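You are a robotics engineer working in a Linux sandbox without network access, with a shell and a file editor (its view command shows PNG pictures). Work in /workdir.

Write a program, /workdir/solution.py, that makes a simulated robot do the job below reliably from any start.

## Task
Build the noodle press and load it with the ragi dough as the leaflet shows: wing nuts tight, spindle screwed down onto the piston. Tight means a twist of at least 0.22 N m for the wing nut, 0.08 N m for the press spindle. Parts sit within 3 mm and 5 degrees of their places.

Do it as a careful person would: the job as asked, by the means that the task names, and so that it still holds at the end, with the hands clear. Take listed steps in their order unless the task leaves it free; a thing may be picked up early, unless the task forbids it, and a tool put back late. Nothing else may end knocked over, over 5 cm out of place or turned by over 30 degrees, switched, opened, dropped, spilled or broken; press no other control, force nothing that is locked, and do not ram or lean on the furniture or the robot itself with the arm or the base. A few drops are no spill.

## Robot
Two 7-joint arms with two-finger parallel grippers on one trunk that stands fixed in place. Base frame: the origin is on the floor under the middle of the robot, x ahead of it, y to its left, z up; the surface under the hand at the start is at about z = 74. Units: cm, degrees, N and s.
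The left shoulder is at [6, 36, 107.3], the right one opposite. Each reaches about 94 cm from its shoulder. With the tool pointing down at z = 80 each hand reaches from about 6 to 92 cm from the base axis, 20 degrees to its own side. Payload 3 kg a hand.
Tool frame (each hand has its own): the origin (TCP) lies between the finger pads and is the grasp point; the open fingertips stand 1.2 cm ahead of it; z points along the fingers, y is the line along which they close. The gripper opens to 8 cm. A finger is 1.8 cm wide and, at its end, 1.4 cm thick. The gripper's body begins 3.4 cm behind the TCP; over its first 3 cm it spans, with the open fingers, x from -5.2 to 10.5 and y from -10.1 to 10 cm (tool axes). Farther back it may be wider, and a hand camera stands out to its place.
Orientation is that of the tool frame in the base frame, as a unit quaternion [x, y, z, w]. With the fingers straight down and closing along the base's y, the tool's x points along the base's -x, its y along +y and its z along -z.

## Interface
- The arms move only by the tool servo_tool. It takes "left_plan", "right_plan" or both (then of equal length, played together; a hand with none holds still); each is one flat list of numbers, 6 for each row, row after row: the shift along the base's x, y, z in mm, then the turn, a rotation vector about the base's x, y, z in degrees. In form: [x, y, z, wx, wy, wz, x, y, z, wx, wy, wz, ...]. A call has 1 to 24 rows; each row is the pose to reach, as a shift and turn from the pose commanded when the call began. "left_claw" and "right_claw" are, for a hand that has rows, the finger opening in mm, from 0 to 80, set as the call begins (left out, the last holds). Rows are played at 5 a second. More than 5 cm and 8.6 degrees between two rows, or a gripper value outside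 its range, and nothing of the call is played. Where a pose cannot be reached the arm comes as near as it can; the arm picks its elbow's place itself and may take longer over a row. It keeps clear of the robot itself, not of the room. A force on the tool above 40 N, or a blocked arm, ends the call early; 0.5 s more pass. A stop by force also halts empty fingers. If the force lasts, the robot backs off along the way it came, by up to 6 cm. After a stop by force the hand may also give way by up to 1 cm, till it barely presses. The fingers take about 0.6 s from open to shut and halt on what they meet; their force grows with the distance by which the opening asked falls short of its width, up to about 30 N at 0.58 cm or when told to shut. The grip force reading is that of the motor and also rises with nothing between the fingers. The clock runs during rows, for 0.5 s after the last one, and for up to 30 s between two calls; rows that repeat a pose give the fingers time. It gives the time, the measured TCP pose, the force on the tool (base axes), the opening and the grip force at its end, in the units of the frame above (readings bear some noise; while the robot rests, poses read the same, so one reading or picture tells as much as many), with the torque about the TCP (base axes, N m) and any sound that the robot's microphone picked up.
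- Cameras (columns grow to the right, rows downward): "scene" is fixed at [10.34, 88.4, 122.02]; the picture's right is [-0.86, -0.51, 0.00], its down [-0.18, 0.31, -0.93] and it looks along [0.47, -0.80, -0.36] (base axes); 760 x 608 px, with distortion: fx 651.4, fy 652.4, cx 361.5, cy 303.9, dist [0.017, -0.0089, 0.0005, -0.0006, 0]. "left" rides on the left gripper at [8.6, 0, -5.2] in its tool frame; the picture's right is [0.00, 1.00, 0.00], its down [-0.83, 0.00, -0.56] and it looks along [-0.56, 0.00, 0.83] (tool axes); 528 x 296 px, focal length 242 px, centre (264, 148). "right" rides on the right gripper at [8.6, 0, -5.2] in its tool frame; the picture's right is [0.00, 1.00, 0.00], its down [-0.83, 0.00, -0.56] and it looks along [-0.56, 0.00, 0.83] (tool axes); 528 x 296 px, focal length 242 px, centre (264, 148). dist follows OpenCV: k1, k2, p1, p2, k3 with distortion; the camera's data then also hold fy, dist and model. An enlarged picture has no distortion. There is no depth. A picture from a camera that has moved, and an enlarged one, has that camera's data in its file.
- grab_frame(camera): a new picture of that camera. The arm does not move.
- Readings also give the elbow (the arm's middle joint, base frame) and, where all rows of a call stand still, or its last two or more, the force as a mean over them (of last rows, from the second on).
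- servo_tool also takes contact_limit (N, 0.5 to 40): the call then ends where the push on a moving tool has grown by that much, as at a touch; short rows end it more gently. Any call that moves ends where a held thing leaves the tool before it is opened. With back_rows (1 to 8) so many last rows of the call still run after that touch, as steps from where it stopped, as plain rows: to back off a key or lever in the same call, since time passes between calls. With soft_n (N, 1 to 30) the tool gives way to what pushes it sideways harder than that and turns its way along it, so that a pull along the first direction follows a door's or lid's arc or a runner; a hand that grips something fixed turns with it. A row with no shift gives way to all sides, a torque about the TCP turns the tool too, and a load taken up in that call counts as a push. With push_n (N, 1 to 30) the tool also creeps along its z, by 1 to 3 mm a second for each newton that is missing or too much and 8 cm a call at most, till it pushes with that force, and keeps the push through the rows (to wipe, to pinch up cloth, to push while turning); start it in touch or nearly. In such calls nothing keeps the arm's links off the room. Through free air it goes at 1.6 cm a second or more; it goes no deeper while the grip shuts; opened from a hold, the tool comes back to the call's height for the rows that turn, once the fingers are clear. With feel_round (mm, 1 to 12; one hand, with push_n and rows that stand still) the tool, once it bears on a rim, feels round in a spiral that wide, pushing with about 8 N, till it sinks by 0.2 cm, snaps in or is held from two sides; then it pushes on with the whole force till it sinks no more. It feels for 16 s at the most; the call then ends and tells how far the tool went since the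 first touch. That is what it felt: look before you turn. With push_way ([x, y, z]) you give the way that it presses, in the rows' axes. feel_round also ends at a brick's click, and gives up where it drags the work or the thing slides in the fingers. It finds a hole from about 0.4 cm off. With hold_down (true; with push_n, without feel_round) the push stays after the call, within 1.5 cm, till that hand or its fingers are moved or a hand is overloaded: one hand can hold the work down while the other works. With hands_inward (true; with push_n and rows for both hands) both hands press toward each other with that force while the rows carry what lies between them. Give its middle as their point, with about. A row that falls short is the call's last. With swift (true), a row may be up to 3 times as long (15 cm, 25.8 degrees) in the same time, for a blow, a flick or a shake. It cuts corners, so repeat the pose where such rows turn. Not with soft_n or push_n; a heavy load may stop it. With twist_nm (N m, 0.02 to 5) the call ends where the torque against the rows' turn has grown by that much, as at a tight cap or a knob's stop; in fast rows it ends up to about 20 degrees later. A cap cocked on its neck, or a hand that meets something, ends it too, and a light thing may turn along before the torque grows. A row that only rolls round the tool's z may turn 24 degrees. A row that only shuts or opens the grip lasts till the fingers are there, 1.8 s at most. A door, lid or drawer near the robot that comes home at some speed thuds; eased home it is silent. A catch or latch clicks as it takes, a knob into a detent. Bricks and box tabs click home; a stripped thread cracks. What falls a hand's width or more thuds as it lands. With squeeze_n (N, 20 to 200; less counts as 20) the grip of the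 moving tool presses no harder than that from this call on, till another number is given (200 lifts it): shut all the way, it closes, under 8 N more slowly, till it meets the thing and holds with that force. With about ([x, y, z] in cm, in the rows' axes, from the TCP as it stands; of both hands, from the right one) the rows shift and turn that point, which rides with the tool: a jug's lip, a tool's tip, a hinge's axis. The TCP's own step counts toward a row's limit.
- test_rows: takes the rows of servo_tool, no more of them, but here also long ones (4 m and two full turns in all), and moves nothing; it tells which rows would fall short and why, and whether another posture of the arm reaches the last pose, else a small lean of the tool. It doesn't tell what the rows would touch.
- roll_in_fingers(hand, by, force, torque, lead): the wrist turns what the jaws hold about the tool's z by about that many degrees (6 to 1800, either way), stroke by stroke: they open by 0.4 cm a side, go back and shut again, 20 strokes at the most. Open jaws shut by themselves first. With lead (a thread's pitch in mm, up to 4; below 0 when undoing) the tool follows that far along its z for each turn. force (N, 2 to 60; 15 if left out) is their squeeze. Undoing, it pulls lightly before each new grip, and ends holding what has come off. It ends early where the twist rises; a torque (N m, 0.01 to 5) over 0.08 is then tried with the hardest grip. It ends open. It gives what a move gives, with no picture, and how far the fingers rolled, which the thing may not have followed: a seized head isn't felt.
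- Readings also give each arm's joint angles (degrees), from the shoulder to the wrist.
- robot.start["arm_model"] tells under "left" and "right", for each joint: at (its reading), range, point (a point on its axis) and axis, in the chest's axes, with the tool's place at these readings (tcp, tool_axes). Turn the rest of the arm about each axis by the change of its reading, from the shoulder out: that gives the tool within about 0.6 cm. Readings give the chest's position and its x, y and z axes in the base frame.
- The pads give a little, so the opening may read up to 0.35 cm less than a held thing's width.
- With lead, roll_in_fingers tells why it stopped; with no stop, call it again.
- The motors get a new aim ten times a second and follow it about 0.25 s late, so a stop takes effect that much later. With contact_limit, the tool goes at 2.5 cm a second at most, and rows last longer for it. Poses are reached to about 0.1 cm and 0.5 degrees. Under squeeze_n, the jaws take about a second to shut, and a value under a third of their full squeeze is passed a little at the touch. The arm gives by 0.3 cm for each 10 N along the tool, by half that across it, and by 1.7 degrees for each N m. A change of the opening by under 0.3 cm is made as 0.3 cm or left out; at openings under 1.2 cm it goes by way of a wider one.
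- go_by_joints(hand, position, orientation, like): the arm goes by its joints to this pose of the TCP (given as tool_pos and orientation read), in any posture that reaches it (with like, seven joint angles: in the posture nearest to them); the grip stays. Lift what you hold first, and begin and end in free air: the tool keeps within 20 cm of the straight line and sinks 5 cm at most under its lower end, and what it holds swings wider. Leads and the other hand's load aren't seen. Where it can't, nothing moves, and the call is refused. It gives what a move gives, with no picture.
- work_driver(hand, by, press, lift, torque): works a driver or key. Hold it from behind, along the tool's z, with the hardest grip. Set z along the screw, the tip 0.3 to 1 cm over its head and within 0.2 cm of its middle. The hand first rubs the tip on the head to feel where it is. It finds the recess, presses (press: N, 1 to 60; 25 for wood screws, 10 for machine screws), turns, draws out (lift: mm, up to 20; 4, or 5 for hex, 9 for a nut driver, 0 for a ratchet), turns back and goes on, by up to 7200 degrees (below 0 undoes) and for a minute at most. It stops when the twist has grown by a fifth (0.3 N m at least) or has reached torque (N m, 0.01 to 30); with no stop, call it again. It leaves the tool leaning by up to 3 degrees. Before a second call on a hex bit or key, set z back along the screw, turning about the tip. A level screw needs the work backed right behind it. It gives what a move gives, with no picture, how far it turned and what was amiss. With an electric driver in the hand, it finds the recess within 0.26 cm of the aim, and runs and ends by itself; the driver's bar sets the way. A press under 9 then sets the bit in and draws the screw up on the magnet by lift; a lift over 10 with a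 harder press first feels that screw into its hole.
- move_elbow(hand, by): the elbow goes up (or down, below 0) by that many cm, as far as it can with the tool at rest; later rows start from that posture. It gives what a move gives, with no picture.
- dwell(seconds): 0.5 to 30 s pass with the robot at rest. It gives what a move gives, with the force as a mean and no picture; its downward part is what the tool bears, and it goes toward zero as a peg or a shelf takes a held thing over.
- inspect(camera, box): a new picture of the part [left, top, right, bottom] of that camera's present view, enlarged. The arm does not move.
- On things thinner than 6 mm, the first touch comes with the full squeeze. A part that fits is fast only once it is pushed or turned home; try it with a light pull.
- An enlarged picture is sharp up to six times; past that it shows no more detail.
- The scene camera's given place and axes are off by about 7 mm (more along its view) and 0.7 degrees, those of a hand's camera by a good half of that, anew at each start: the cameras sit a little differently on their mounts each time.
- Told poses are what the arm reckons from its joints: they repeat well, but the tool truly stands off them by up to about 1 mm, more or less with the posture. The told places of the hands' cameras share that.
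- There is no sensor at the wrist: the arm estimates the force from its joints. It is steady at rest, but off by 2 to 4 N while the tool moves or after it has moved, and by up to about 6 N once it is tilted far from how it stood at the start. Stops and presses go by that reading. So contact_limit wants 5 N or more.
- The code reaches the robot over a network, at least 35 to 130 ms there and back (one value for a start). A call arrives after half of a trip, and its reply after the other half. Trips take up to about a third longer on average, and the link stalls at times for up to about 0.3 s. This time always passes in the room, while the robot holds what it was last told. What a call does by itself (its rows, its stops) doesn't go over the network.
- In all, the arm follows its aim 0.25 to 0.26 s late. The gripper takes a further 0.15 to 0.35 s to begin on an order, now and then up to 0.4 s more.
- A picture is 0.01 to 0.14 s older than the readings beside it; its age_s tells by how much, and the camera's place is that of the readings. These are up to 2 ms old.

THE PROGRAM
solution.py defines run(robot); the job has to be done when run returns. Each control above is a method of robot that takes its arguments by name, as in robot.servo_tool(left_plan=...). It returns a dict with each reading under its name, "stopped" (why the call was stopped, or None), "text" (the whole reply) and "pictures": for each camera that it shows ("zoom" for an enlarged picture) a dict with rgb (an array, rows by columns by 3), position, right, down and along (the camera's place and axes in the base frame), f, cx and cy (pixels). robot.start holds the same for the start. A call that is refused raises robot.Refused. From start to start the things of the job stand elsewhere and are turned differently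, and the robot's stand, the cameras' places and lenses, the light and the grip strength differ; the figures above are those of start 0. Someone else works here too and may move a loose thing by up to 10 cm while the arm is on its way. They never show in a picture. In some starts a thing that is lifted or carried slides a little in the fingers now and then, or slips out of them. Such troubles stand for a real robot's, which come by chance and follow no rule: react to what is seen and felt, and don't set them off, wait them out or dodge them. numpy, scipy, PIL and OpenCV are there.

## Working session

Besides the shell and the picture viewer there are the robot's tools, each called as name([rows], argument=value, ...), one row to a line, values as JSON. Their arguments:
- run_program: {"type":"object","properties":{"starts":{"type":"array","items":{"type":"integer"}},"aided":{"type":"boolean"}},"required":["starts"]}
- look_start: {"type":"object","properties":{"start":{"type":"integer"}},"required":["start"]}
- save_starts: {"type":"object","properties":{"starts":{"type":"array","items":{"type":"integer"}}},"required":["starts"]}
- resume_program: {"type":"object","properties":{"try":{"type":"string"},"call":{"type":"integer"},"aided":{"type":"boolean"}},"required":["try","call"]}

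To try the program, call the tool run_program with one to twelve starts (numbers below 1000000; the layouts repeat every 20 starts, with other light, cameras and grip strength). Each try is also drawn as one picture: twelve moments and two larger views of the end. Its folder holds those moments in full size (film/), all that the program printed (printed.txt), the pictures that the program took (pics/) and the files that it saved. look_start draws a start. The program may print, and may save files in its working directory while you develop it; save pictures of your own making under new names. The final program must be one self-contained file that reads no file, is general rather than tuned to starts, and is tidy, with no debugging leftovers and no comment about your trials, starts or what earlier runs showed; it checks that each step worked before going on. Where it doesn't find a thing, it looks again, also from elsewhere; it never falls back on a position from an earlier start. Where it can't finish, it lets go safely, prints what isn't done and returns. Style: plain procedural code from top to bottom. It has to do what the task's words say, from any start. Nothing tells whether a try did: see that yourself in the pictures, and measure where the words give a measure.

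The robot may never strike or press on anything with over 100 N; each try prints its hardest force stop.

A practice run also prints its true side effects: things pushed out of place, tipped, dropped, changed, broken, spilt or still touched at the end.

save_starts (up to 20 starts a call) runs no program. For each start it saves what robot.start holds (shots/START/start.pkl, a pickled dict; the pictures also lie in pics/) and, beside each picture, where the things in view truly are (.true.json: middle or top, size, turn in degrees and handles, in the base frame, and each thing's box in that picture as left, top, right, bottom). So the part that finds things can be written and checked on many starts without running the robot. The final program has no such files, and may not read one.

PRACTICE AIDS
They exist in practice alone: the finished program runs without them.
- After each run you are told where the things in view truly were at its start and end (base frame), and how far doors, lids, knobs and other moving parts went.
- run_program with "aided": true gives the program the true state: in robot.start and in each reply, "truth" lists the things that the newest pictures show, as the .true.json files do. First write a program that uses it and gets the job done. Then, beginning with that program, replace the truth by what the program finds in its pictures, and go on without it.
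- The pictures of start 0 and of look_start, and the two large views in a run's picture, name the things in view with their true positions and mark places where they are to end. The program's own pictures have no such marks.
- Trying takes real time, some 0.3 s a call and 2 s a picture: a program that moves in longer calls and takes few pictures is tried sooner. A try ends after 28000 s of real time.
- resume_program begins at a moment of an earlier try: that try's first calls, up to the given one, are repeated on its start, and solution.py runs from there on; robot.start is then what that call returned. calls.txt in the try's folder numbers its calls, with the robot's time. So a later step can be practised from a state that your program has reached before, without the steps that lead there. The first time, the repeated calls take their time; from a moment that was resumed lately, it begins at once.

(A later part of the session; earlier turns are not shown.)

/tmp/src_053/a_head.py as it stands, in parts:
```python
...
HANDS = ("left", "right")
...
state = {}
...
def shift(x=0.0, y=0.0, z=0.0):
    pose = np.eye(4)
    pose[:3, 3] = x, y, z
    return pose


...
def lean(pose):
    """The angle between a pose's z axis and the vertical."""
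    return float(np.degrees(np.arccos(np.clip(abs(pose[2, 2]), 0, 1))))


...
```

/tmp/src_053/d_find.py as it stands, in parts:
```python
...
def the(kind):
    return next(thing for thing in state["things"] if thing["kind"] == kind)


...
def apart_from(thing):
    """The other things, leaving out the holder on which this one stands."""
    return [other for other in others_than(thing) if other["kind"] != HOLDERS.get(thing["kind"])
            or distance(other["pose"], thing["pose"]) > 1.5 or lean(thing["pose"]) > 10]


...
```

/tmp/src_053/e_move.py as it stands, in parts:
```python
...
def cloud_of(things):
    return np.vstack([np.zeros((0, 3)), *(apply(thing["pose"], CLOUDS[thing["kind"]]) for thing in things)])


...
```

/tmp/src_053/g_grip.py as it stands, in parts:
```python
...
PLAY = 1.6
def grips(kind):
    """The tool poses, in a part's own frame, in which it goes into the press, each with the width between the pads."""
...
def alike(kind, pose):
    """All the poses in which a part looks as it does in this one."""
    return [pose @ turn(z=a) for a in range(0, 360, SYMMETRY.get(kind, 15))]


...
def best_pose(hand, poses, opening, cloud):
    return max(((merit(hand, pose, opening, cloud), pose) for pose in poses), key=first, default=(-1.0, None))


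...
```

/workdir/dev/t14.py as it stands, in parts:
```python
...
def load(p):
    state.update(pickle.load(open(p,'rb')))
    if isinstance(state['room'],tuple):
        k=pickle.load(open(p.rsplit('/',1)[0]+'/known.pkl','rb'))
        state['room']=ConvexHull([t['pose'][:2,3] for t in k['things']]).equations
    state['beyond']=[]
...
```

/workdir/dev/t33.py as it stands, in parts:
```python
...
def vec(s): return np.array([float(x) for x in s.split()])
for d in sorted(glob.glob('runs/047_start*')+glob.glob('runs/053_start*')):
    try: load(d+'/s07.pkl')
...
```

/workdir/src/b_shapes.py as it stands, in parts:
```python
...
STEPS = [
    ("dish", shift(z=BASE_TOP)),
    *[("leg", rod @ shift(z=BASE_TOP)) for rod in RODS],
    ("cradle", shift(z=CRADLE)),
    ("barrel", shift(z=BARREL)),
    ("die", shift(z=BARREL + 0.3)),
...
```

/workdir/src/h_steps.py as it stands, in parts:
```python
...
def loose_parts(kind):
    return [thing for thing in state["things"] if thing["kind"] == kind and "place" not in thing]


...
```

run_program(starts=[65,70,71,72,73,74,75,76,77,78,79], aided=true)

```text
start 65: the program ran to its end; ended at 866 s after 592 calls; force stops 0; side effects: none; picture: runs/054_start65/film.png
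truly, at the start (base frame, cm): press base middle [47.2, 9.7, 82.0], turned -91.0 degrees; steel noodle dish middle [30.8, 12.7, 75.2], turned -167.0 degrees; barrel cradle middle [52.6, 30.1, 75.8], turned -79.0 degrees; head plate middle [57.3, 52.4, 75.0], turned 55.0 degrees; press barrel middle [53.6, -28.5, 77.0], turned 9.0 degrees; noodle die middle [32.3, -0.3, 74.6], turned -22.0 degrees; ragi dough middle [38.6, -15.2, 75.9], turned -63.0 degrees; brass piston middle [44.0, -27.9, 75.6], turned 72.0 degrees; black press leg middle [57.1, -17.2, 76.7], turned 172.0 degrees; steel press sleeve middle [61.0, 10.0, 77.1], turned 44.0 degrees; black press leg middle [64.6, -24.9, 76.7], turned 165.0 degrees; steel press sleeve middle [60.5, -3.9, 77.1], turned 126.0 degrees; black press leg middle [58.1, -12.2, 76.7], turned -70.0 degrees; steel press sleeve middle [53.8, -4.9, 77.1], turned 145.0 degrees; wing nut middle [30.1, -27.6, 74.9], turned 66.0 degrees; wing nut middle [60.9, 15.6, 74.9], turned -113.0 degrees
truly, at the end (base frame, cm): press base middle [47.2, 9.7, 82.0], turned -91.0 degrees; steel noodle dish middle [47.3, 9.8, 77.0], turned -142.0 degrees; barrel cradle middle [48.9, 9.7, 81.7], turned -91.0 degrees; head plate middle [57.3, 52.4, 75.0], turned 55.0 degrees; press barrel middle [47.1, 9.8, 83.9], turned 54.0 degrees; brass piston middle [47.0, 9.9, 86.1], turned 105.0 degrees; black press leg middle [43.9, 15.6, 78.5], turned -167.0 degrees; steel press sleeve middle [43.9, 15.6, 85.2], turned 5.0 degrees; black press leg middle [54.1, 9.6, 78.5], turned -155.0 degrees; steel press sleeve middle [60.0, 3.0, 77.1], turned 140.0 degrees; black press leg middle [43.8, 3.8, 78.5], turned -47.0 degrees; steel press sleeve middle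 [54.0, 9.6, 85.2], turned 145.0 degrees; wing nut middle [30.1, -27.6, 74.9], turned 66.0 degrees; wing nut middle [60.9, 15.6, 74.9], turned -113.0 degrees; wing nut middle [47.2, -4.4, 74.9], turned 65.0 degrees; press spindle middle [37.7, 38.9, 79.0], turned -53.0 degrees
Not done: sleeve, head plate, wing nut, wing nut, wing nut, spindle

start 70: the program ran to its end; ended at 1491 s after 1011 calls; force stops 0; side effects: none; picture: runs/054_start70/film.png
truly, at the start (base frame, cm): press base middle [61.1, 4.9, 82.0], turned -90.0 degrees; steel noodle dish middle [42.3, 16.1, 75.2], turned 77.0 degrees; barrel cradle middle [65.2, 24.0, 75.8], turned -98.0 degrees; head plate middle [65.6, 43.1, 75.0], turned -21.0 degrees; press barrel middle [64.7, -21.0, 77.0], turned 64.0 degrees; noodle die middle [47.4, -5.0, 74.6], turned 99.0 degrees; ragi dough middle [44.0, -20.4, 75.9], turned -93.0 degrees; brass piston middle [53.2, -16.7, 75.6], turned -126.0 degrees; black press leg middle [70.1, -12.7, 76.7], turned 179.0 degrees; steel press sleeve middle [73.4, 6.5, 77.1], turned 31.0 degrees; black press leg middle [55.7, -10.6, 76.7], turned 175.0 degrees; steel press sleeve middle [64.4, -14.0, 77.1], turned 137.0 degrees; black press leg middle [45.7, 2.2, 76.7], turned -86.0 degrees; steel press sleeve middle [51.8, -28.4, 77.1], turned 138.0 degrees; wing nut middle [78.9, -26.9, 74.9], turned -58.0 degrees; wing nut middle [58.1, -33.8, 74.9], turned 60.0 degrees
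truly, at the end (base frame, cm): press base middle [61.1, 4.9, 82.0], turned -90.0 degrees; steel noodle dish middle [61.1, 5.0, 77.0], turned 105.0 degrees; barrel cradle middle [62.8, 4.9, 81.7], turned -90.0 degrees; head plate middle [62.8, 4.8, 89.3], turned -90.0 degrees; press barrel middle [61.0, 4.8, 83.9], turned 79.0 degrees; brass piston middle [61.1, 4.8, 86.1], turned -113.0 degrees; black press leg middle [57.7, 10.7, 78.5], turned -162.0 degrees; black press leg middle [57.7, -1.0, 78.5], turned 177.0 degrees; steel press sleeve middle [57.7, 10.7, 85.2], turned 167.0 degrees; black press leg middle [67.9, 4.9, 78.5], turned -68.0 degrees; steel press sleeve middle [67.9, 4.8, 85.2], turned 166.0 degrees; wing nut middle [57.7, 10.8, 90.1], turned -39.0 degrees; wing nut middle [67.9, 4.9, 90.2], turned 168.0 degrees; wing nut middle [57.7, -1.0, 90.1], turned 139.0 degrees; press spindle middle [61.1, 4.8, 92.1], turned 45.0 degrees
The press is built and loaded.

start 71: the program ran to its end; ended at 1594 s after 1083 calls; force stops 0; side effects: none; picture: runs/054_start71/film.png
truly, at the start (base frame, cm): press base middle [63.0, 25.0, 82.0], turned -90.0 degrees; steel noodle dish middle [44.9, 20.7, 75.2], turned 39.0 degrees; barrel cradle middle [72.2, 43.9, 75.8], turned -99.0 degrees; head plate middle [74.3, 61.3, 75.0], turned 4.0 degrees; press barrel middle [62.9, -18.5, 77.0], turned -113.0 degrees; noodle die middle [60.0, -6.4, 74.6], turned 125.0 degrees; ragi dough middle [49.1, 4.3, 75.9], turned -96.0 degrees; brass piston middle [52.1, -4.8, 75.6], turned -78.0 degrees; black press leg middle [76.2, 21.2, 76.7], turned 104.0 degrees; steel press sleeve middle [47.2, -11.3, 77.1], turned -72.0 degrees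; black press leg middle [64.8, 11.5, 76.7], turned -20.0 degrees; steel press sleeve middle [84.0, 1.1, 77.1], turned 145.0 degrees; black press leg middle [78.0, 14.8, 76.7], turned -84.0 degrees; steel press sleeve middle [73.5, -5.0, 77.1], turned -53.0 degrees; wing nut middle [81.3, 26.6, 74.9], turned -137.0 degrees; wing nut middle [70.2, 6.3, 74.9], turned -129.0 degrees
truly, at the end (base frame, cm): press base middle [63.0, 25.0, 82.0], turned -90.0 degrees; steel noodle dish middle [62.9, 25.1, 77.0], turned -17.0 degrees; barrel cradle middle [64.7, 25.1, 81.7], turned -90.0 degrees; head plate middle [62.1, 26.6, 89.3], turned 30.0 degrees; press barrel middle [63.0, 25.0, 83.9], turned -56.0 degrees; brass piston middle [63.0, 25.1, 86.1], turned -17.0 degrees; black press leg middle [59.5, 19.1, 78.5], turned 92.0 degrees; steel press sleeve middle [69.8, 24.9, 85.2], turned -48.0 degrees; black press leg middle [69.8, 25.0, 78.5], turned -17.0 degrees; steel press sleeve middle [59.7, 31.0, 85.2], turned 166.0 degrees; black press leg middle [59.6, 30.9, 78.5], turned -58.0 degrees; steel press sleeve middle [59.6, 19.1, 85.2], turned -36.0 degrees; wing nut middle [59.6, 19.1, 90.1], turned 175.0 degrees; wing nut middle [69.8, 25.0, 90.2], turned -167.0 degrees; wing nut middle [59.6, 30.9, 90.2], turned -168.0 degrees; press spindle middle [63.0, 25.1, 92.1], turned 29.0 degrees
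The press is built and loaded.

start 72: the program ran to its end; ended at 1564 s after 1067 calls; force stops 0; side effects: none; picture: runs/054_start72/film.png
truly, at the start (base frame, cm): press base middle [47.0, 16.3, 82.0], turned 80.0 degrees; steel noodle dish middle [38.2, 35.1, 75.2], turned -28.0 degrees; barrel cradle middle [59.0, 39.5, 75.8], turned -58.0 degrees; head plate middle [62.6, 63.0, 75.0], turned 31.0 degrees; press barrel middle [50.2, -21.1, 77.0], turned -83.0 degrees; noodle die middle [70.5, -12.2, 74.6], turned 129.0 degrees; ragi dough middle [37.5, -1.6, 75.9], turned -100.0 degrees; brass piston middle [66.1, 3.6, 75.6], turned -5.0 degrees; black press leg middle [58.6, -4.3, 76.7], turned -44.0 degrees; steel press sleeve middle [46.9, 0.2, 77.1], turned 160.0 degrees; black press leg middle [55.7, 2.7, 76.7], turned 33.0 degrees; steel press sleeve middle [64.3, 22.6, 77.1], turned -126.0 degrees; black press leg middle [62.9, -15.7, 76.7], turned -63.0 degrees; steel press sleeve middle [69.0, 21.1, 77.1], turned 2.0 degrees; wing nut middle [68.8, 11.3, 74.9], turned -148.0 degrees; wing nut middle [33.1, 24.7, 74.9], turned -143.0 degrees
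truly, at the end (base frame, cm): press base middle [47.0, 16.4, 82.0], turned 79.0 degrees; steel noodle dish middle [47.0, 16.5, 77.0], turned -144.0 degrees; barrel cradle middle [48.0, 17.6, 81.7], turned -41.0 degrees; head plate middle [48.1, 17.7, 89.3], turned -41.0 degrees; press barrel middle [47.0, 16.3, 83.9], turned -48.0 degrees; brass piston middle [47.0, 16.4, 86.1], turned -1.0 degrees; black press leg middle [40.3, 17.7, 78.5], turned -35.0 degrees; steel press sleeve middle [51.4, 21.5, 85.2], turned -170.0 degrees; black press leg middle [49.2, 10.0, 78.5], turned 29.0 degrees; steel press sleeve middle [49.1, 9.9, 85.2], turned -132.0 degrees; black press leg middle [51.5, 21.5, 78.5], turned -24.0 degrees; steel press sleeve middle [40.3, 17.6, 85.2], turned -11.0 degrees; wing nut middle [40.3, 17.7, 90.1], turned -25.0 degrees; wing nut middle [49.2, 9.9, 90.1], turned -25.0 degrees; wing nut middle [51.4, 21.5, 90.1], turned 176.0 degrees; press spindle middle [47.0, 16.4, 92.1], turned 50.0 degrees
The press is built and loaded.

start 73: the program ran to its end; ended at 1664 s after 1049 calls; force stops 0; side effects: none; picture: runs/054_start73/film.png
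truly, at the start (base frame, cm): press base middle [56.3, 16.1, 82.0], turned -90.0 degrees; steel noodle dish middle [39.8, 18.9, 75.2], turned -12.0 degrees; barrel cradle middle [67.2, 36.8, 75.8], turned -94.0 degrees; head plate middle [61.3, 62.2, 75.0], turned -53.0 degrees; press barrel middle [64.6, -28.2, 77.0], turned 150.0 degrees; noodle die middle [67.1, -6.3, 74.6], turned -50.0 degrees; ragi dough middle [46.3, 0.8, 75.9], turned -98.0 degrees; brass piston middle [55.2, -20.9, 75.6], turned 154.0 degrees; black press leg middle [38.1, 7.9, 76.7], turned -106.0 degrees; steel press sleeve middle [45.8, -27.3, 77.1], turned -141.0 degrees; black press leg middle [54.4, 2.9, 76.7], turned 155.0 degrees; steel press sleeve middle [70.7, 7.2, 77.1], turned -96.0 degrees; black press leg middle [53.4, -7.3, 76.7], turned -93.0 degrees; steel press sleeve middle [72.5, -17.5, 77.1], turned -64.0 degrees; wing nut middle [62.1, 2.6, 74.9], turned 14.0 degrees; wing nut middle [66.1, -13.1, 74.9], turned -10.0 degrees
truly, at the end (base frame, cm): press base middle [56.3, 16.2, 82.0], turned -90.0 degrees; steel noodle dish middle [56.4, 16.3, 77.0], turned 16.0 degrees; barrel cradle middle [58.0, 16.2, 81.7], turned -91.0 degrees; head plate middle [58.0, 16.2, 89.3], turned -90.0 degrees; press barrel middle [56.3, 16.2, 83.9], turned -163.0 degrees; brass piston middle [56.2, 16.1, 86.1], turned -174.0 degrees; black press leg middle [63.1, 16.2, 78.5], turned -89.0 degrees; steel press sleeve middle [63.1, 16.1, 85.2], turned -99.0 degrees; black press leg middle [52.8, 10.3, 78.5], turned 159.0 degrees; black press leg middle [52.9, 22.0, 78.5], turned -61.0 degrees; steel press sleeve middle [52.9, 22.1, 85.2], turned -30.0 degrees; wing nut middle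 [52.8, 10.3, 90.2], turned -22.0 degrees; wing nut middle [63.1, 16.1, 90.1], turned -8.0 degrees; wing nut middle [52.9, 22.1, 90.1], turned 151.0 degrees; press spindle middle [56.3, 16.2, 92.1], turned 54.0 degrees; spindle block middle [41.5, 40.0, 76.0], turned -99.0 degrees
The press is built and loaded.

start 74: the program ran to its end; ended at 1570 s after 1043 calls; force stops 1, the hardest at 40 N; side effects: none; picture: runs/054_start74/film.png
truly, at the start (base frame, cm): press base middle [59.3, 1.4, 82.0], turned -90.0 degrees; steel noodle dish middle [47.5, 19.8, 75.2], turned 10.0 degrees; barrel cradle middle [64.4, 23.4, 75.8], turned -59.0 degrees; head plate middle [64.3, 44.1, 75.0], turned -109.0 degrees; press barrel middle [70.3, -29.7, 77.0], turned -66.0 degrees; noodle die middle [49.8, -34.1, 74.6], turned 171.0 degrees; ragi dough middle [45.1, -15.3, 75.9], turned -95.0 degrees; brass piston middle [44.6, -6.1, 75.6], turned -113.0 degrees; black press leg middle [38.4, 12.7, 76.7], turned -126.0 degrees; steel press sleeve middle [64.7, -15.9, 77.1], turned -107.0 degrees; black press leg middle [48.1, -27.8, 76.7], turned -91.0 degrees; steel press sleeve middle [55.8, -16.6, 77.1], turned -15.0 degrees; black press leg middle [47.3, -23.0, 76.7], turned -134.0 degrees; steel press sleeve middle [54.1, -25.6, 77.1], turned 48.0 degrees; wing nut middle [36.3, -3.8, 74.9], turned 96.0 degrees; wing nut middle [71.5, 4.2, 74.9], turned -110.0 degrees
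truly, at the end (base frame, cm): press base middle [59.3, 1.4, 82.0], turned -91.0 degrees; steel noodle dish middle [59.3, 1.3, 77.0], turned 56.0 degrees; barrel cradle middle [61.0, 1.3, 81.7], turned -91.0 degrees; head plate middle [58.4, -0.1, 89.3], turned 150.0 degrees; press barrel middle [59.2, 1.4, 83.9], turned -7.0 degrees; brass piston middle [59.2, 1.4, 86.1], turned -98.0 degrees; black press leg middle [55.8, -4.5, 78.5], turned -153.0 degrees; steel press sleeve middle [55.9, 7.3, 85.2], turned -79.0 degrees; black press leg middle [66.1, 1.3, 78.5], turned -127.0 degrees; steel press sleeve middle [55.8, -4.5, 85.2], turned -26.0 degrees; black press leg middle [56.0, 7.3, 78.5], turned -110.0 degrees; steel press sleeve middle [66.0, 1.3, 85.2], turned 62.0 degrees; wing nut middle [66.1, 1.3, 90.2], turned -136.0 degrees; wing nut middle [55.9, 7.3, 90.1], turned 159.0 degrees; wing nut middle [55.8, -4.5, 90.1], turned 122.0 degrees; press spindle middle [59.2, 1.4, 92.1], turned 42.0 degrees
The press is built and loaded.

start 75: the program ran to its end; ended at 1689 s after 1131 calls; force stops 0; side effects: none; picture: runs/054_start75/film.png
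truly, at the start (base frame, cm): press base middle [53.4, 19.5, 82.0], turned -92.0 degrees; steel noodle dish middle [40.9, 42.6, 75.2], turned 94.0 degrees; barrel cradle middle [59.8, 38.4, 75.8], turned -86.0 degrees; head plate middle [66.7, 60.5, 75.0], turned -61.0 degrees; press barrel middle [59.7, -24.1, 77.0], turned 142.0 degrees; noodle die middle [34.6, 11.3, 74.6], turned -55.0 degrees; ragi dough middle [35.9, -0.7, 75.9], turned -82.0 degrees; brass piston middle [47.8, -6.5, 75.6], turned -1.0 degrees; black press leg middle [43.7, -14.0, 76.7], turned -171.0 degrees; steel press sleeve middle [46.7, -0.7, 77.1], turned 15.0 degrees; black press leg middle [61.7, -16.1, 76.7], turned 62.0 degrees; steel press sleeve middle [60.5, -5.0, 77.1], turned -102.0 degrees; black press leg middle [57.7, 3.0, 76.7], turned 93.0 degrees; steel press sleeve middle [40.7, 19.5, 77.1], turned -129.0 degrees; wing nut middle [37.2, -16.4, 74.9], turned 62.0 degrees; wing nut middle [35.3, 20.9, 74.9], turned -177.0 degrees
truly, at the end (base frame, cm): press base middle [53.4, 19.5, 82.0], turned -92.0 degrees; steel noodle dish middle [53.3, 19.4, 77.0], turned 35.0 degrees; barrel cradle middle [55.1, 19.4, 81.7], turned -92.0 degrees; head plate middle [55.1, 19.5, 89.3], turned -92.0 degrees; press barrel middle [53.4, 19.5, 83.9], turned -173.0 degrees; brass piston middle [53.3, 19.6, 86.1], turned 30.0 degrees; black press leg middle [60.2, 19.3, 78.5], turned -140.0 degrees; steel press sleeve middle [50.3, 25.5, 85.2], turned 47.0 degrees; black press leg middle [49.9, 13.7, 78.5], turned 131.0 degrees; steel press sleeve middle [60.2, 19.3, 85.2], turned -81.0 degrees; black press leg middle [50.3, 25.5, 78.5], turned 111.0 degrees; steel press sleeve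 middle [49.7, 13.7, 85.2], turned -133.0 degrees; wing nut middle [60.2, 19.3, 90.2], turned -176.0 degrees; wing nut middle [49.8, 13.7, 90.1], turned -28.0 degrees; wing nut middle [50.2, 25.5, 90.2], turned -174.0 degrees; press spindle middle [53.4, 19.6, 92.1], turned 56.0 degrees
The press is built and loaded.

start 76: the program ran to its end; ended at 1489 s after 1003 calls; force stops 0; side effects: none; picture: runs/054_start76/film.png
truly, at the start (base frame, cm): press base middle [52.6, 18.2, 82.0], turned -90.0 degrees; steel noodle dish middle [38.0, 34.0, 75.2], turned -89.0 degrees; barrel cradle middle [60.6, 36.8, 75.8], turned -97.0 degrees; head plate middle [74.8, 58.7, 75.0], turned 114.0 degrees; press barrel middle [71.4, -10.4, 77.0], turned 169.0 degrees; noodle die middle [47.7, -18.0, 74.6], turned -87.0 degrees; ragi dough middle [39.5, -1.6, 75.9], turned -98.0 degrees; brass piston middle [50.3, 0.5, 75.6], turned 85.0 degrees; black press leg middle [40.3, 21.5, 76.7], turned -86.0 degrees; steel press sleeve middle [59.4, 4.4, 77.1], turned -17.0 degrees; black press leg middle [37.1, -19.5, 76.7], turned -44.0 degrees; steel press sleeve middle [40.9, 12.4, 77.1], turned 104.0 degrees; black press leg middle [35.9, 19.7, 76.7], turned -87.0 degrees; steel press sleeve middle [47.6, -10.0, 77.1], turned -134.0 degrees; wing nut middle [62.1, -22.7, 74.9], turned 98.0 degrees; wing nut middle [31.8, 6.8, 74.9], turned 91.0 degrees
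truly, at the end (base frame, cm): press base middle [52.6, 18.2, 82.0], turned -90.0 degrees; steel noodle dish middle [52.5, 18.1, 77.0], turned -104.0 degrees; barrel cradle middle [54.3, 18.2, 81.7], turned -90.0 degrees; head plate middle [51.8, 19.7, 89.3], turned 30.0 degrees; press barrel middle [52.6, 18.2, 83.9], turned -147.0 degrees; brass piston middle [52.7, 18.2, 86.1], turned 82.0 degrees; black press leg middle [49.1, 12.4, 78.5], turned -100.0 degrees; steel press sleeve middle [49.2, 24.1, 85.2], turned 1.0 degrees; black press leg middle [59.4, 18.2, 78.5], turned 0.0 degrees; steel press sleeve middle [49.1, 12.4, 85.2], turned 91.0 degrees; black press leg middle [49.2, 24.2, 78.5], turned -89.0 degrees; steel press sleeve middle [59.4, 18.2, 85.2], turned -97.0 degrees; wing nut middle [59.4, 18.2, 90.2], turned 4.0 degrees; wing nut middle [49.2, 24.2, 90.2], turned 178.0 degrees; wing nut middle [49.1, 12.4, 90.1], turned -27.0 degrees; press spindle middle [52.6, 18.2, 92.1], turned -126.0 degrees
The press is built and loaded.

start 77: the program ran to its end; ended at 1514 s after 1036 calls; force stops 0; side effects: none; picture: runs/054_start77/film.png
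truly, at the start (base frame, cm): press base middle [59.9, 14.3, 82.0], turned -87.0 degrees; steel noodle dish middle [41.0, 28.4, 75.2], turned -61.0 degrees; barrel cradle middle [65.5, 34.7, 75.8], turned -69.0 degrees; head plate middle [72.1, 63.5, 75.0], turned 75.0 degrees; press barrel middle [75.5, -18.4, 77.0], turned -122.0 degrees; noodle die middle [60.0, -26.1, 74.6], turned 55.0 degrees; ragi dough middle [41.0, 0.7, 75.9], turned -106.0 degrees; brass piston middle [48.8, -14.6, 75.6], turned -42.0 degrees; black press leg middle [36.0, -10.3, 76.7], turned -91.0 degrees; steel press sleeve middle [52.2, 0.0, 77.1], turned -119.0 degrees; black press leg middle [36.5, 16.4, 76.7], turned -169.0 degrees; steel press sleeve middle [47.0, 9.6, 77.1], turned 129.0 degrees; black press leg middle [54.0, -7.0, 76.7], turned -85.0 degrees; steel press sleeve middle [71.7, 1.5, 77.1], turned 27.0 degrees; wing nut middle [64.2, 0.5, 74.9], turned 159.0 degrees; wing nut middle [61.1, -8.8, 74.9], turned 132.0 degrees
truly, at the end (base frame, cm): press base middle [59.9, 14.3, 82.0], turned -87.0 degrees; steel noodle dish middle [59.9, 14.3, 77.0], turned -44.0 degrees; barrel cradle middle [61.6, 14.4, 81.7], turned -87.0 degrees; head plate middle [58.9, 15.8, 89.3], turned 33.0 degrees; press barrel middle [59.8, 14.3, 83.9], turned -76.0 degrees; brass piston middle [59.7, 14.3, 86.1], turned -13.0 degrees; black press leg middle [66.6, 14.7, 78.5], turned -63.0 degrees; steel press sleeve middle [66.6, 14.6, 85.2], turned -61.0 degrees; black press leg middle [56.7, 8.2, 78.5], turned -161.0 degrees; steel press sleeve middle [56.8, 8.3, 85.2], turned 133.0 degrees; black press leg middle [56.1, 20.0, 78.5], turned -49.0 degrees; steel press sleeve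 middle [56.2, 20.0, 85.2], turned 38.0 degrees; wing nut middle [56.8, 8.3, 90.2], turned 147.0 degrees; wing nut middle [66.6, 14.7, 90.1], turned 174.0 degrees; wing nut middle [56.1, 20.0, 90.2], turned -175.0 degrees; press spindle middle [59.9, 14.4, 92.1], turned 53.0 degrees
The press is built and loaded.

start 78: the program ran to its end; ended at 1695 s after 1084 calls; force stops 0; side effects: none; picture: runs/054_start78/film.png
truly, at the start (base frame, cm): press base middle [48.7, 8.5, 82.0], turned -90.0 degrees; steel noodle dish middle [43.1, 30.1, 75.2], turned -84.0 degrees; barrel cradle middle [59.3, 29.5, 75.8], turned -93.0 degrees; head plate middle [76.8, 50.6, 75.0], turned -27.0 degrees; press barrel middle [56.5, -20.6, 77.0], turned 14.0 degrees; noodle die middle [62.6, -0.9, 74.6], turned 79.0 degrees; ragi dough middle [44.3, -6.7, 75.9], turned -83.0 degrees; brass piston middle [48.3, -17.1, 75.6], turned -180.0 degrees; black press leg middle [36.4, 5.5, 76.7], turned 124.0 degrees; steel press sleeve middle [66.5, 16.9, 77.1], turned 32.0 degrees; black press leg middle [35.8, -6.0, 76.7], turned -2.0 degrees; steel press sleeve middle [67.7, -11.1, 77.1], turned -168.0 degrees; black press leg middle [31.0, -3.0, 76.7], turned -23.0 degrees; steel press sleeve middle [56.0, -3.6, 77.1], turned -8.0 degrees; wing nut middle [35.3, 17.5, 74.9], turned 3.0 degrees; wing nut middle [78.6, -16.7, 74.9], turned -127.0 degrees
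truly, at the end (base frame, cm): press base middle [48.7, 8.5, 82.0], turned -91.0 degrees; steel noodle dish middle [48.7, 8.5, 77.0], turned 167.0 degrees; barrel cradle middle [50.4, 8.5, 81.7], turned -90.0 degrees; head plate middle [50.3, 8.5, 89.3], turned -91.0 degrees; press barrel middle [48.7, 8.5, 83.9], turned 60.0 degrees; brass piston middle [48.7, 8.6, 86.1], turned -165.0 degrees; black press leg middle [45.2, 2.6, 78.5], turned 137.0 degrees; steel press sleeve middle [45.4, 14.5, 85.2], turned 17.0 degrees; black press leg middle [45.3, 14.4, 78.5], turned 19.0 degrees; steel press sleeve middle [55.4, 8.5, 85.2], turned -151.0 degrees; black press leg middle [55.5, 8.4, 78.5], turned 18.0 degrees; steel press sleeve middle [45.2, 2.7, 85.2], turned -50.0 degrees; wing nut middle [45.2, 2.7, 90.1], turned 142.0 degrees; wing nut middle [45.3, 14.4, 90.2], turned 172.0 degrees; wing nut middle [55.5, 8.4, 90.1], turned -35.0 degrees; press spindle middle [48.6, 8.6, 92.1], turned 42.0 degrees
The press is built and loaded.

start 79: the program ran to its end; ended at 646 s after 424 calls; force stops 0; side effects: press leg2 on the floor; picture: runs/054_start79/film.png
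truly, at the start (base frame, cm): press base middle [53.0, 10.0, 82.0], turned -90.0 degrees; steel noodle dish middle [36.4, 33.6, 75.2], turned 5.0 degrees; barrel cradle middle [61.6, 30.4, 75.8], turned -69.0 degrees; head plate middle [70.8, 51.3, 75.0], turned -18.0 degrees; press barrel middle [67.5, -32.1, 77.0], turned -100.0 degrees; noodle die middle [45.8, -32.1, 74.6], turned 93.0 degrees; ragi dough middle [40.1, -11.6, 75.9], turned -96.0 degrees; brass piston middle [47.1, 25.8, 75.6], turned 53.0 degrees; black press leg middle [40.6, 7.2, 76.7], turned -129.0 degrees; steel press sleeve middle [60.3, -31.7, 77.1], turned 120.0 degrees; black press leg middle [31.5, -20.1, 76.7], turned -116.0 degrees; steel press sleeve middle [69.2, 5.8, 77.1], turned -149.0 degrees; black press leg middle [31.6, 7.3, 76.7], turned -50.0 degrees; steel press sleeve middle [52.6, -3.3, 77.1], turned 107.0 degrees; wing nut middle [53.1, -8.7, 74.9], turned 132.0 degrees; wing nut middle [38.5, 0.4, 74.9], turned -37.0 degrees
truly, at the end (base frame, cm): press base middle [53.0, 10.0, 82.0], turned -90.0 degrees; steel noodle dish middle [53.1, 9.9, 77.0], turned -28.0 degrees; barrel cradle middle [61.6, 30.4, 75.8], turned -69.0 degrees; head plate middle [70.8, 51.3, 75.0], turned -18.0 degrees; press barrel middle [67.5, -32.1, 77.0], turned -100.0 degrees; noodle die middle [45.8, -32.1, 74.6], turned 93.0 degrees; ragi dough middle [40.1, -11.6, 75.9], turned -96.0 degrees; brass piston middle [47.1, 25.8, 75.6], turned 53.0 degrees; black press leg middle [40.6, 7.2, 76.7], turned -129.0 degrees; steel press sleeve middle [60.3, -31.7, 77.1], turned 120.0 degrees; black press leg middle [59.7, 10.1, 78.5], turned -100.0 degrees; steel press sleeve middle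 [69.2, 5.8, 77.1], turned -149.0 degrees; steel press sleeve middle [52.6, -3.3, 77.1], turned 107.0 degrees; wing nut middle [53.1, -8.7, 74.9], turned 132.0 degrees; wing nut middle [38.5, 0.4, 74.9], turned -37.0 degrees; wing nut middle [52.5, -28.1, 74.9], turned 110.0 degrees
Not done: leg, leg, cradle, barrel, die, dough, piston, sleeve, sleeve, sleeve, head plate, wing nut, wing nut, wing nut, spindle
```

```bash
cd /workdir; awk '/===== 7 dough|===== 8 dough/{f=1} f' runs/054_start65/trace.txt | grep -v "   left\|\] way" | cut -c1-210 | tail -75
```

```text
[406 586] gripped p [53.72 -4.84 79.52] rv [ 0.    0.   44.77] F [1.9, 0.2, 2.7] Tz -0.13 gap 1.76 28.2
[407 586] held sleeve   0.00   0.06   0.02 rv [ 0.19  0.43 -0.26] 0.79 gap 1.76 TRUE err [ 0.04 -0.08  0.  ] in tool [ 0.06 -0.03  2.42] tilt 0/0.5
[409 587] held sleeve   0.00   0.01  -0.04 rv [-0.06 -0.28 -0.05] 0.46 gap 1.76 TRUE err [-0.06 -0.03  0.05] in tool [-0.05  0.04  2.42] tilt 0/0.3
[412 592] held sleeve  -0.00   0.02  -0.01 rv [-0.04 -0.17 -0.07] 0.59 gap 1.76 TRUE err [-0.04 -0.05  0.07] in tool [-0.04  0.05  2.43] tilt 0/0.1
[414 592] press   0.02   0.03   0.01 rv [ 0.   -0.01  0.14] 0.74
[415 595] err [-0.03  0.    0.47] [ 0.09 -0.11  0.08]
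[417 601] down 0.01 p [54.03  9.62 87.63] rv [ 0.12 -0.12 44.31] F [1.5, 0.6, 1.1] Tz -0.03 gap 1.76 28.7
[420 604] seated sleeve   0.01  -0.00   0.06 rv [-0.04 -0.    0.19] 0.71
[420 604] saved s09 at call 420
[420 604] ===== 10 sleeve
[429 619] sight sleeve  -0.01  -0.01   0.03 rv [ 0.03 -0.08  2.54] 0.97
[431 622] sight sleeve  -0.04   0.04   0.03 rv [ 0.01 -0.05  1.98] 0.95
[433 625] gripped p [61.01 10.17 79.52] rv [ -0.12   0.35 -29.91] F [-1.3, 0.1, -0.3] Tz -0.1 gap 1.72 29.4
[434 625] held sleeve   0.00   0.05  -0.00 rv [ 0.13 -0.3  -0.38] 0.96 gap 1.72 TRUE err [ 0.03 -0.1  -0.01] in tool [-0.04 -0.06  2.42] tilt 0/0.4
[436 627] held sleeve   0.00  -0.00  -0.04 rv [ 0.04  0.12 -0.18] 0.87 gap 1.72 TRUE err [ 0.04 -0.1  -0.05] in tool [-0.02 -0.05  2.34] tilt 0/0.5
[437 632] STOP stopped in row 21 (left hand): the held thing left the tool; the commanded pose is now the measured 
[437 632]    > servo_tool heard: thud
[441 635] seated sleeve   0.00   0.06  -0.01 rv [-0.09  0.13 -0.07] 0.16
[444 639] seated sleeve   0.02  -0.05   0.00 rv [ 0.25  0.12 -0.  ] 0.15
[447 643] seated sleeve   0.01  -0.05   0.01 rv [-0.07  0.04 -0.  ] 0.17
[450 648] seated sleeve   0.01   0.09   0.01 rv [-0.11 -0.11  0.05] 0.16
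[461 661] look_for_press   0.11   0.03  -0.04 rv [-0.    0.   -0.07] 0.74
[462 661] seated sleeve  -0.01   0.09   0.01 rv [ 0.38 -0.39  0.02] 0.25
[465 668] seated sleeve  -0.00   0.01  -0.00 rv [-0.05 -0.01  0.  ] 0.13
[468 671] seated sleeve   0.12  -0.03   0.00 rv [ 0.03  0.05 -0.03] 0.06
[471 676] seated sleeve  -0.02   0.01  -0.00 rv [-0.02 -0.04 -0.1 ] 0.23
[487 702] spot find sleeve [45.2  26.38 74.94] lean 90 0.71
[487 702] spot find sleeve [46.9  24.74 74.92] lean 90 0.25
[487 702] spot find sleeve [45.96 20.59 77.11] lean 0 0.12
[487 702] LOOKED sleeve True near [42.28 17.52 73.98] est [45.2  26.38 74.94] 90 [([45.1, 26.4, 74.9], 90), ([60.0, 3.0, 77.1], 0), ([54.0, 9.6, 85.2], 0)]
[487 702] DRAG left  44.94  25.98  77.14 rv [  84.69 -146.69    8.9 ] lean 12 [-13.52  -3.62   0.  ]
[496 722] sight sleeve   0.04   0.06  -0.08 rv [ 0.32 -0.03  0.  ] 0.96
[498 725] sight sleeve   0.06   0.03  -0.00 rv [ 0.04 -0.04  0.  ] 0.95
[500 728] STOP stopped in row 7 (left hand): the force on the tool changed by as much as was asked; the commanded p
[500 728] on it -0.06 p [44.92 26.06 77.08] rv [-6.25 10.94 59.6 ] F [0.4, 1.9, 0.3] Tz 0.02 gap 0.0 22.4
[501 731] MOVED steel press sleeve [32.3 22.9 74.9] 90 was [array([61. , 10. , 77.1]), array([60.5, -3.9, 77.1]), array([53.8, -4.9, 77.1])]
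[501 731] drawn p [31.49 22.48 77.07] rv [-6.25 10.46 59.62] F [2.3, 2.4, 8.4] Tz -0.11 gap 0.0 23.0
[514 753] spot find sleeve [32.19 22.92 74.86] lean 90 0.74
[514 753] spot find sleeve [21.11 10.15 74.92] lean 90 0.32
[514 753] spot find sleeve [32.58 21.2  75.02] lean 90 0.27
[514 753] LOOKED sleeve True near [28.47 22.89 74.94] est [32.19 22.92 74.86] 90 [([32.3, 22.9, 74.9], 90), ([60.0, 3.0, 77.1], 0), ([54.0, 9.6, 85.2], 0)]
[514 753] relay sleeve right cost -0.51 lean 0 tool 46>44 width 1.8 [29.87 22.93 75.67] [33.4  -3.2  79.42]
[515 753]    > test_rows right hand would fall short: row 2, 3, 4 (row 2: the arm would meet the other arm; short by 6.4 cm and 25.0 degrees; no clear posture reaches the last pose from here; it does with the t
[515 753] relay sleeve right cost -0.43 lean 0 tool 23>67 width 1.8 [29.97 22.93 75.63] [36.73 26.   79.32]
[517 753]    > test_rows right hand would fall short: row 7, 8, 9, 10 (row 7: the arm would meet the other arm; short by 0.8 cm and 21.0 degrees; another posture of the arm reaches the last pose)
[517 753] relay sleeve right cost -0.43 lean 0 tool 23>67 width 1.8 [29.97 22.93 75.63] [32.62 -1.83 79.32]
[522 765] sight sleeve  -0.06   0.11   0.03 rv [ 1.3   0.05 -0.  ] 0.94
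[524 768] sight sleeve  -0.05  -0.02   0.10 rv [-0.08  0.03  0.  ] 0.70
[526 772] gripped p [30.02 22.95 75.62] rv [ -0.58 -23.32  -1.39] F [2.4, 0.0, 2.1] Tz -0.18 gap 1.76 29.4
[527 772] held sleeve   0.05   0.00   0.04 rv [-0.28  5.86 -0.56] 0.89 gap 1.76 TRUE err [-0.25 -0.04 -0.24] in tool [-1.81  0.01  1.56] tilt 90/84.3
[529 773] held sleeve  -0.00  -0.00   0.02 rv [-0.09  0.31  0.22] 0.99 gap 1.76 TRUE err [-0.21 -0.13 -0.2 ] in tool [-1.75 -0.08  1.63] tilt 90/83.9
[533 780] held sleeve   0.00   0.06  -0.03 rv [-0.21 -0.12  0.29] 0.96 gap 1.76 TRUE err [-0.24 -0.05 -0.26] in tool [-1.79  0.05  1.54] tilt 180/5.9
[535 784] STOP stopped in row 6 (right hand): the force on the tool changed by as much as was asked; the commanded 
[535 784] put 0.05 p [32.63 -1.88 79.36] rv [-68.8   39.93 103.42] F [0.4, 0.0, 3.8] Tz 0.07 gap 1.76 29.1
[546 803] sight sleeve  -0.66   0.15   0.02 rv [-0.02 -0.   -4.6 ] 0.93
[548 806] sight sleeve   0.01  -0.03   0.04 rv [-0.05 -0.   -8.18] 0.93
[550 810] gripped p [33.08 -2.58 79.43] rv [ -0.46   0.23 -31.47] F [-0.8, 0.1, -2.0] Tz 0.07 gap 1.76 28.8
[551 810] held sleeve   0.01   0.02   0.04 rv [-0.12 -0.18  0.03] 0.96 gap 1.76 TRUE err [ 0.04 -0.09 -0.04] in tool [ 0.05 -0.04  2.33] tilt 180/0.3
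[552 811] STOP stopped in row 3 (left hand): the held thing left the tool; the commanded pose is now the measured o
[566 829] spot find sleeve [32.87 -2.86 77.1 ] lean 0 0.82
[566 829] spot find sleeve [23.52 -2.31 74.91] lean 90 0.27
[566 829] spot find sleeve [ 19.2  -13.81  75.06] lean 90 0.26
[566 829] LOOKED sleeve True near [33.11 -2.57 74.  ] est [32.87 -2.86 77.1 ] 0 [([32.9, -2.9, 77.1], 180), ([60.0, 3.0, 77.1], 0), ([54.0, 9.6, 85.2], 0)]
[571 835] sight sleeve   0.04   0.02   0.01 rv [ 0.01 -0.06 -0.48] 0.86
[573 838] sight sleeve  -0.01   0.00   0.02 rv [  0.08  -0.   -15.35] 0.94
[575 842] gripped p [32.89 -2.81 79.48] rv [ -0.12   0.23 -21.32] F [0.4, 1.0, -0.5] Tz -0.04 gap 1.72 29.5
[576 842] held sleeve  -0.00   0.06  -0.03 rv [ 0.25 -0.25  0.21] 0.96 gap 1.72 TRUE err [ 0.03 -0.01  0.02] in tool [-0.01  0.02  2.38] tilt 180/0.4
[578 843] held sleeve  -0.00   0.01   0.02 rv [-0.06  0.11  0.51] 0.92 gap 1.72 TRUE err [ 0.05 -0.02  0.03] in tool [0.01 0.02 2.41] tilt 180/0.4
[581 849] held sleeve   0.00  -0.01   0.01 rv [ 0.03  0.2  -0.12] 0.98 gap 1.72 TRUE err [ 0.06 -0.08 -0.03] in tool [ 0.03 -0.05  2.36] tilt 180/0.3
[583 849] press   0.02  -0.02  -0.02 rv [ 0.   -0.    0.07] 0.84
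[584 851] err [-0.03  0.02  0.39] [-0.04 -0.13 -0.14]
[586 857] down -0.02 p [43.87 15.65 87.6 ] rv [  0.35  -0.12 -30.85] F [-0.2, 0.3, -1.3] Tz -0.11 gap 1.72 29.0
[589 860] seated sleeve   0.08   0.02   0.06 rv [ 0.04  0.03 -0.05] 0.96
[589 860] saved s10 at call 589
[589 860] ===== 11 sleeve
```

```bash
cd /workdir && awk '/===== 3 leg/{f=1} f' runs/054_start79/trace.txt | grep -v "   left" | cut -c1-230 | head -50; python dev/t33.py >/dev/null; sed -i "s/glob.glob('runs\/047_start\*')+glob.glob('runs\/053_start\*')/glob.glob('runs\/'+sys.argv[1]+'_start*')/" dev/t33.py; python dev/t33.py 054 | cut -c1-30,130-200
```

```text
054_start65 l yaw  -31 held [- 0.] resid [0.1  0.01]
054_start70 l yaw  -30 held [ . 0.] resid [ 0.08 -0.04]
054_start71 l yaw  -15 held [0 0.] resid [ 0.15 -0.05]
054_start72 l yaw  -25 held [-0. 0.] resid [0.06 0.06]
054_start73 l yaw  -15 held [-0.1  0.03] resid [0.24 0.  ]
054_start74 l yaw  -30 held [-.05 -0.09] resid [ 0.17 -0.11]
054_start75 l yaw  -17 held [-0.03] resid [ 0.17 -0.02]
054_start76 l yaw  -15 held [- 0.12 -0.07] resid [ 0.17 -0.12]
054_start77 l yaw  -27 held [-0. 0.] resid [ 0.17 -0.02]
054_start78 l yaw  -30 held [-0. 0.] resid [0.1  0.01]
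```

```bash
cd /workdir && awk '/===== 2 leg/{f=1} f' runs/054_start79/trace.txt | grep -v "   left" | cut -c1-230 | head -40; cat > /tmp/a.py <<'EOF'
exec(open('dev/t14.py').read().split("if __name__")[0])
load('runs/054_start65/s10.pkl')
for t in state['things']:
    if 'place' not in t: print(t['kind'],t['pose'][:3,3],'%.0f'%lean(t['pose']),t['pose'][2,2])
print([(h,p[:3,3]) for h,p in state['beyond']])
seat=the('base')['pose']@STEPS[11][1]; print(seat[:3,3])
th=loose_parts('sleeve')[0]
cloud=cloud_of(apart_from(th))
for hand in HANDS:
    for grip,width in grips('sleeve'):
        print(hand,best_pose(hand,[p@grip for p in alike('sleeve',th['pose'])],width+PLAY,cloud)[0],best_pose(hand,[shift(z=.6)@p@grip for p in alike('sleeve',seat)],width+1,cloud)[0])
EOF
python /tmp/a.py
```

```text
[164 267] ===== 2 leg
[171 276] sight leg   0.01   0.00   0.09 rv [-0.06 -0.01 10.68] 0.99
[173 278] sight leg  -0.02  -0.04   0.08 rv [-0.05 -0.01 -3.06] 0.98
[175 282] gripped p [31.74  7.34 78.79] rv [ 0.    0.   62.26] F [-1.7, -2.1, 0.4] Tz -0.05 gap 2.2 23.2
[176 282] held leg   0.01  -0.02  -0.09 rv [0.53 0.45 0.58] 1.00 gap 2.2 TRUE err [-0.05  0.08 -0.13] in tool [0.05 0.02 1.99] tilt 0/0.6
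[178 284] held leg   0.01  -0.03  -0.00 rv [ 0.06 -0.12  0.64] 0.99 gap 2.2 TRUE err [-0.08  0.11 -0.1 ] in tool [0.02 0.02 2.01] tilt 0/0.5
[178 284] way 7 12 12 12 12 14 23 23 23 23 23 23
[179 285] STOP stopped in row 5 (right hand): the held thing left the tool; the commanded pose is now the measured 
[179 285]    > servo_tool heard: thud
[194 306] spot find leg [27.79  5.36 74.97] lean 90 0.33
[194 306] spot find leg [41.19  4.83 76.77] lean 0 0.19
[194 306] spot find leg [25.68  8.57 76.75] lean 0 0.12
[194 306] spot find_leaning leg [50.81 -0.66 91.19] lean 20 0.29
[194 306] spot find_leaning leg [44.98  4.85 88.46] lean 9 0.27
[194 306] spot find_leaning leg [44.13  5.93 85.17] lean 73 0.27
[250 378] spot find leg [17.88 -2.88 75.17] lean 90 0.43
[250 378] spot find leg [ 17.81 -20.06  75.13] lean 90 0.41
[250 378] spot find leg [ 17.82 -16.19  75.14] lean 90 0.39
[266 408] spot find leg [21.13  1.71 75.11] lean 90 0.17
[266 408] spot find leg [25.71  6.31 76.76] lean 0 0.10
[266 408] spot find leg [23.39  6.76 76.85] lean 0 0.10
[266 408] spot find_leaning leg [24.44  4.61 78.45] lean 81 0.20
[266 408] spot find_leaning leg [21.77  4.75 76.44] lean 90 0.14
[280 432] spot find leg [64.59  8.35 75.13] lean 90 0.23
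[280 432] spot find leg [39.3   9.71 76.77] lean 0 0.18
[280 432] spot find leg [55.69 22.89 76.82] lean 0 0.15
[280 432] spot find_leaning leg [57.77 10.95 81.87] lean 65 0.29
[280 432] spot find_leaning leg [51.37 15.68 87.55] lean 65 0.24
[280 432] spot find_leaning leg [54.51 18.77 90.56] lean 67 0.23
[340 515] spot find leg [ 17.78 -21.51  75.13] lean 90 0.47
[340 515] spot find leg [17.85  4.65 75.13] lean 90 0.37
[340 515] spot find leg [17.82 -9.07 75.13] lean 90 0.37
[405 597] spot find leg [ 17.82 -12.34  75.15] lean 90 0.43
[405 597] spot find leg [ 17.8  -19.07  75.13] lean 90 0.40
[405 597] spot find leg [27.93  9.8  75.16] lean 90 0.38
[422 634] spot find leg [ 25.2  -27.85  75.17] lean 90 0.28
[422 634] spot find leg [23.94 -3.89 75.22] lean 90 0.14
[422 634] spot find leg [23.16 -1.98 76.78] lean 0 0.13
[422 634] spot find_leaning leg [24.1  -3.67 77.45] lean 56 0.24
[422 634] LOOKED leg False near [36.   11.43 73.83] est [36.   11.43 76.58] 0 [([40.6, 7.2, 76.7], 0), ([59.7, 10.1, 78.5], 0), ([39.4, 1.6, 1.1], 90)]
leaflet [70.308  3.695 74.   ] 1 0.9998870840764162
pad [50.992 29.809 74.   ] 0 1.0
head plate [58.757 51.496 73.894] 0 0.9999990869159685
spindle [37.721 39.006 74.786] 0 0.9999999025579853
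block [37.721 39.006 74.   ] 0 1.0
saucer [ 38.508 -15.199  74.   ] 0 1.0
sleeve [71.099  4.725 74.721] 90 8.884815514332713e-05
wing nut [46.125 -3.919 74.853] 89 -0.0132989720070184
wing nut [61.924 15.193 74.851] 89 -0.011244811097627058
wing nut [ 28.937 -27.137  74.892] 90 -0.0038556425412854117
[]
[43.809  3.874 82.097]
left -1.0 0.845719606479889
right -1.0 0.8464647550775298
```

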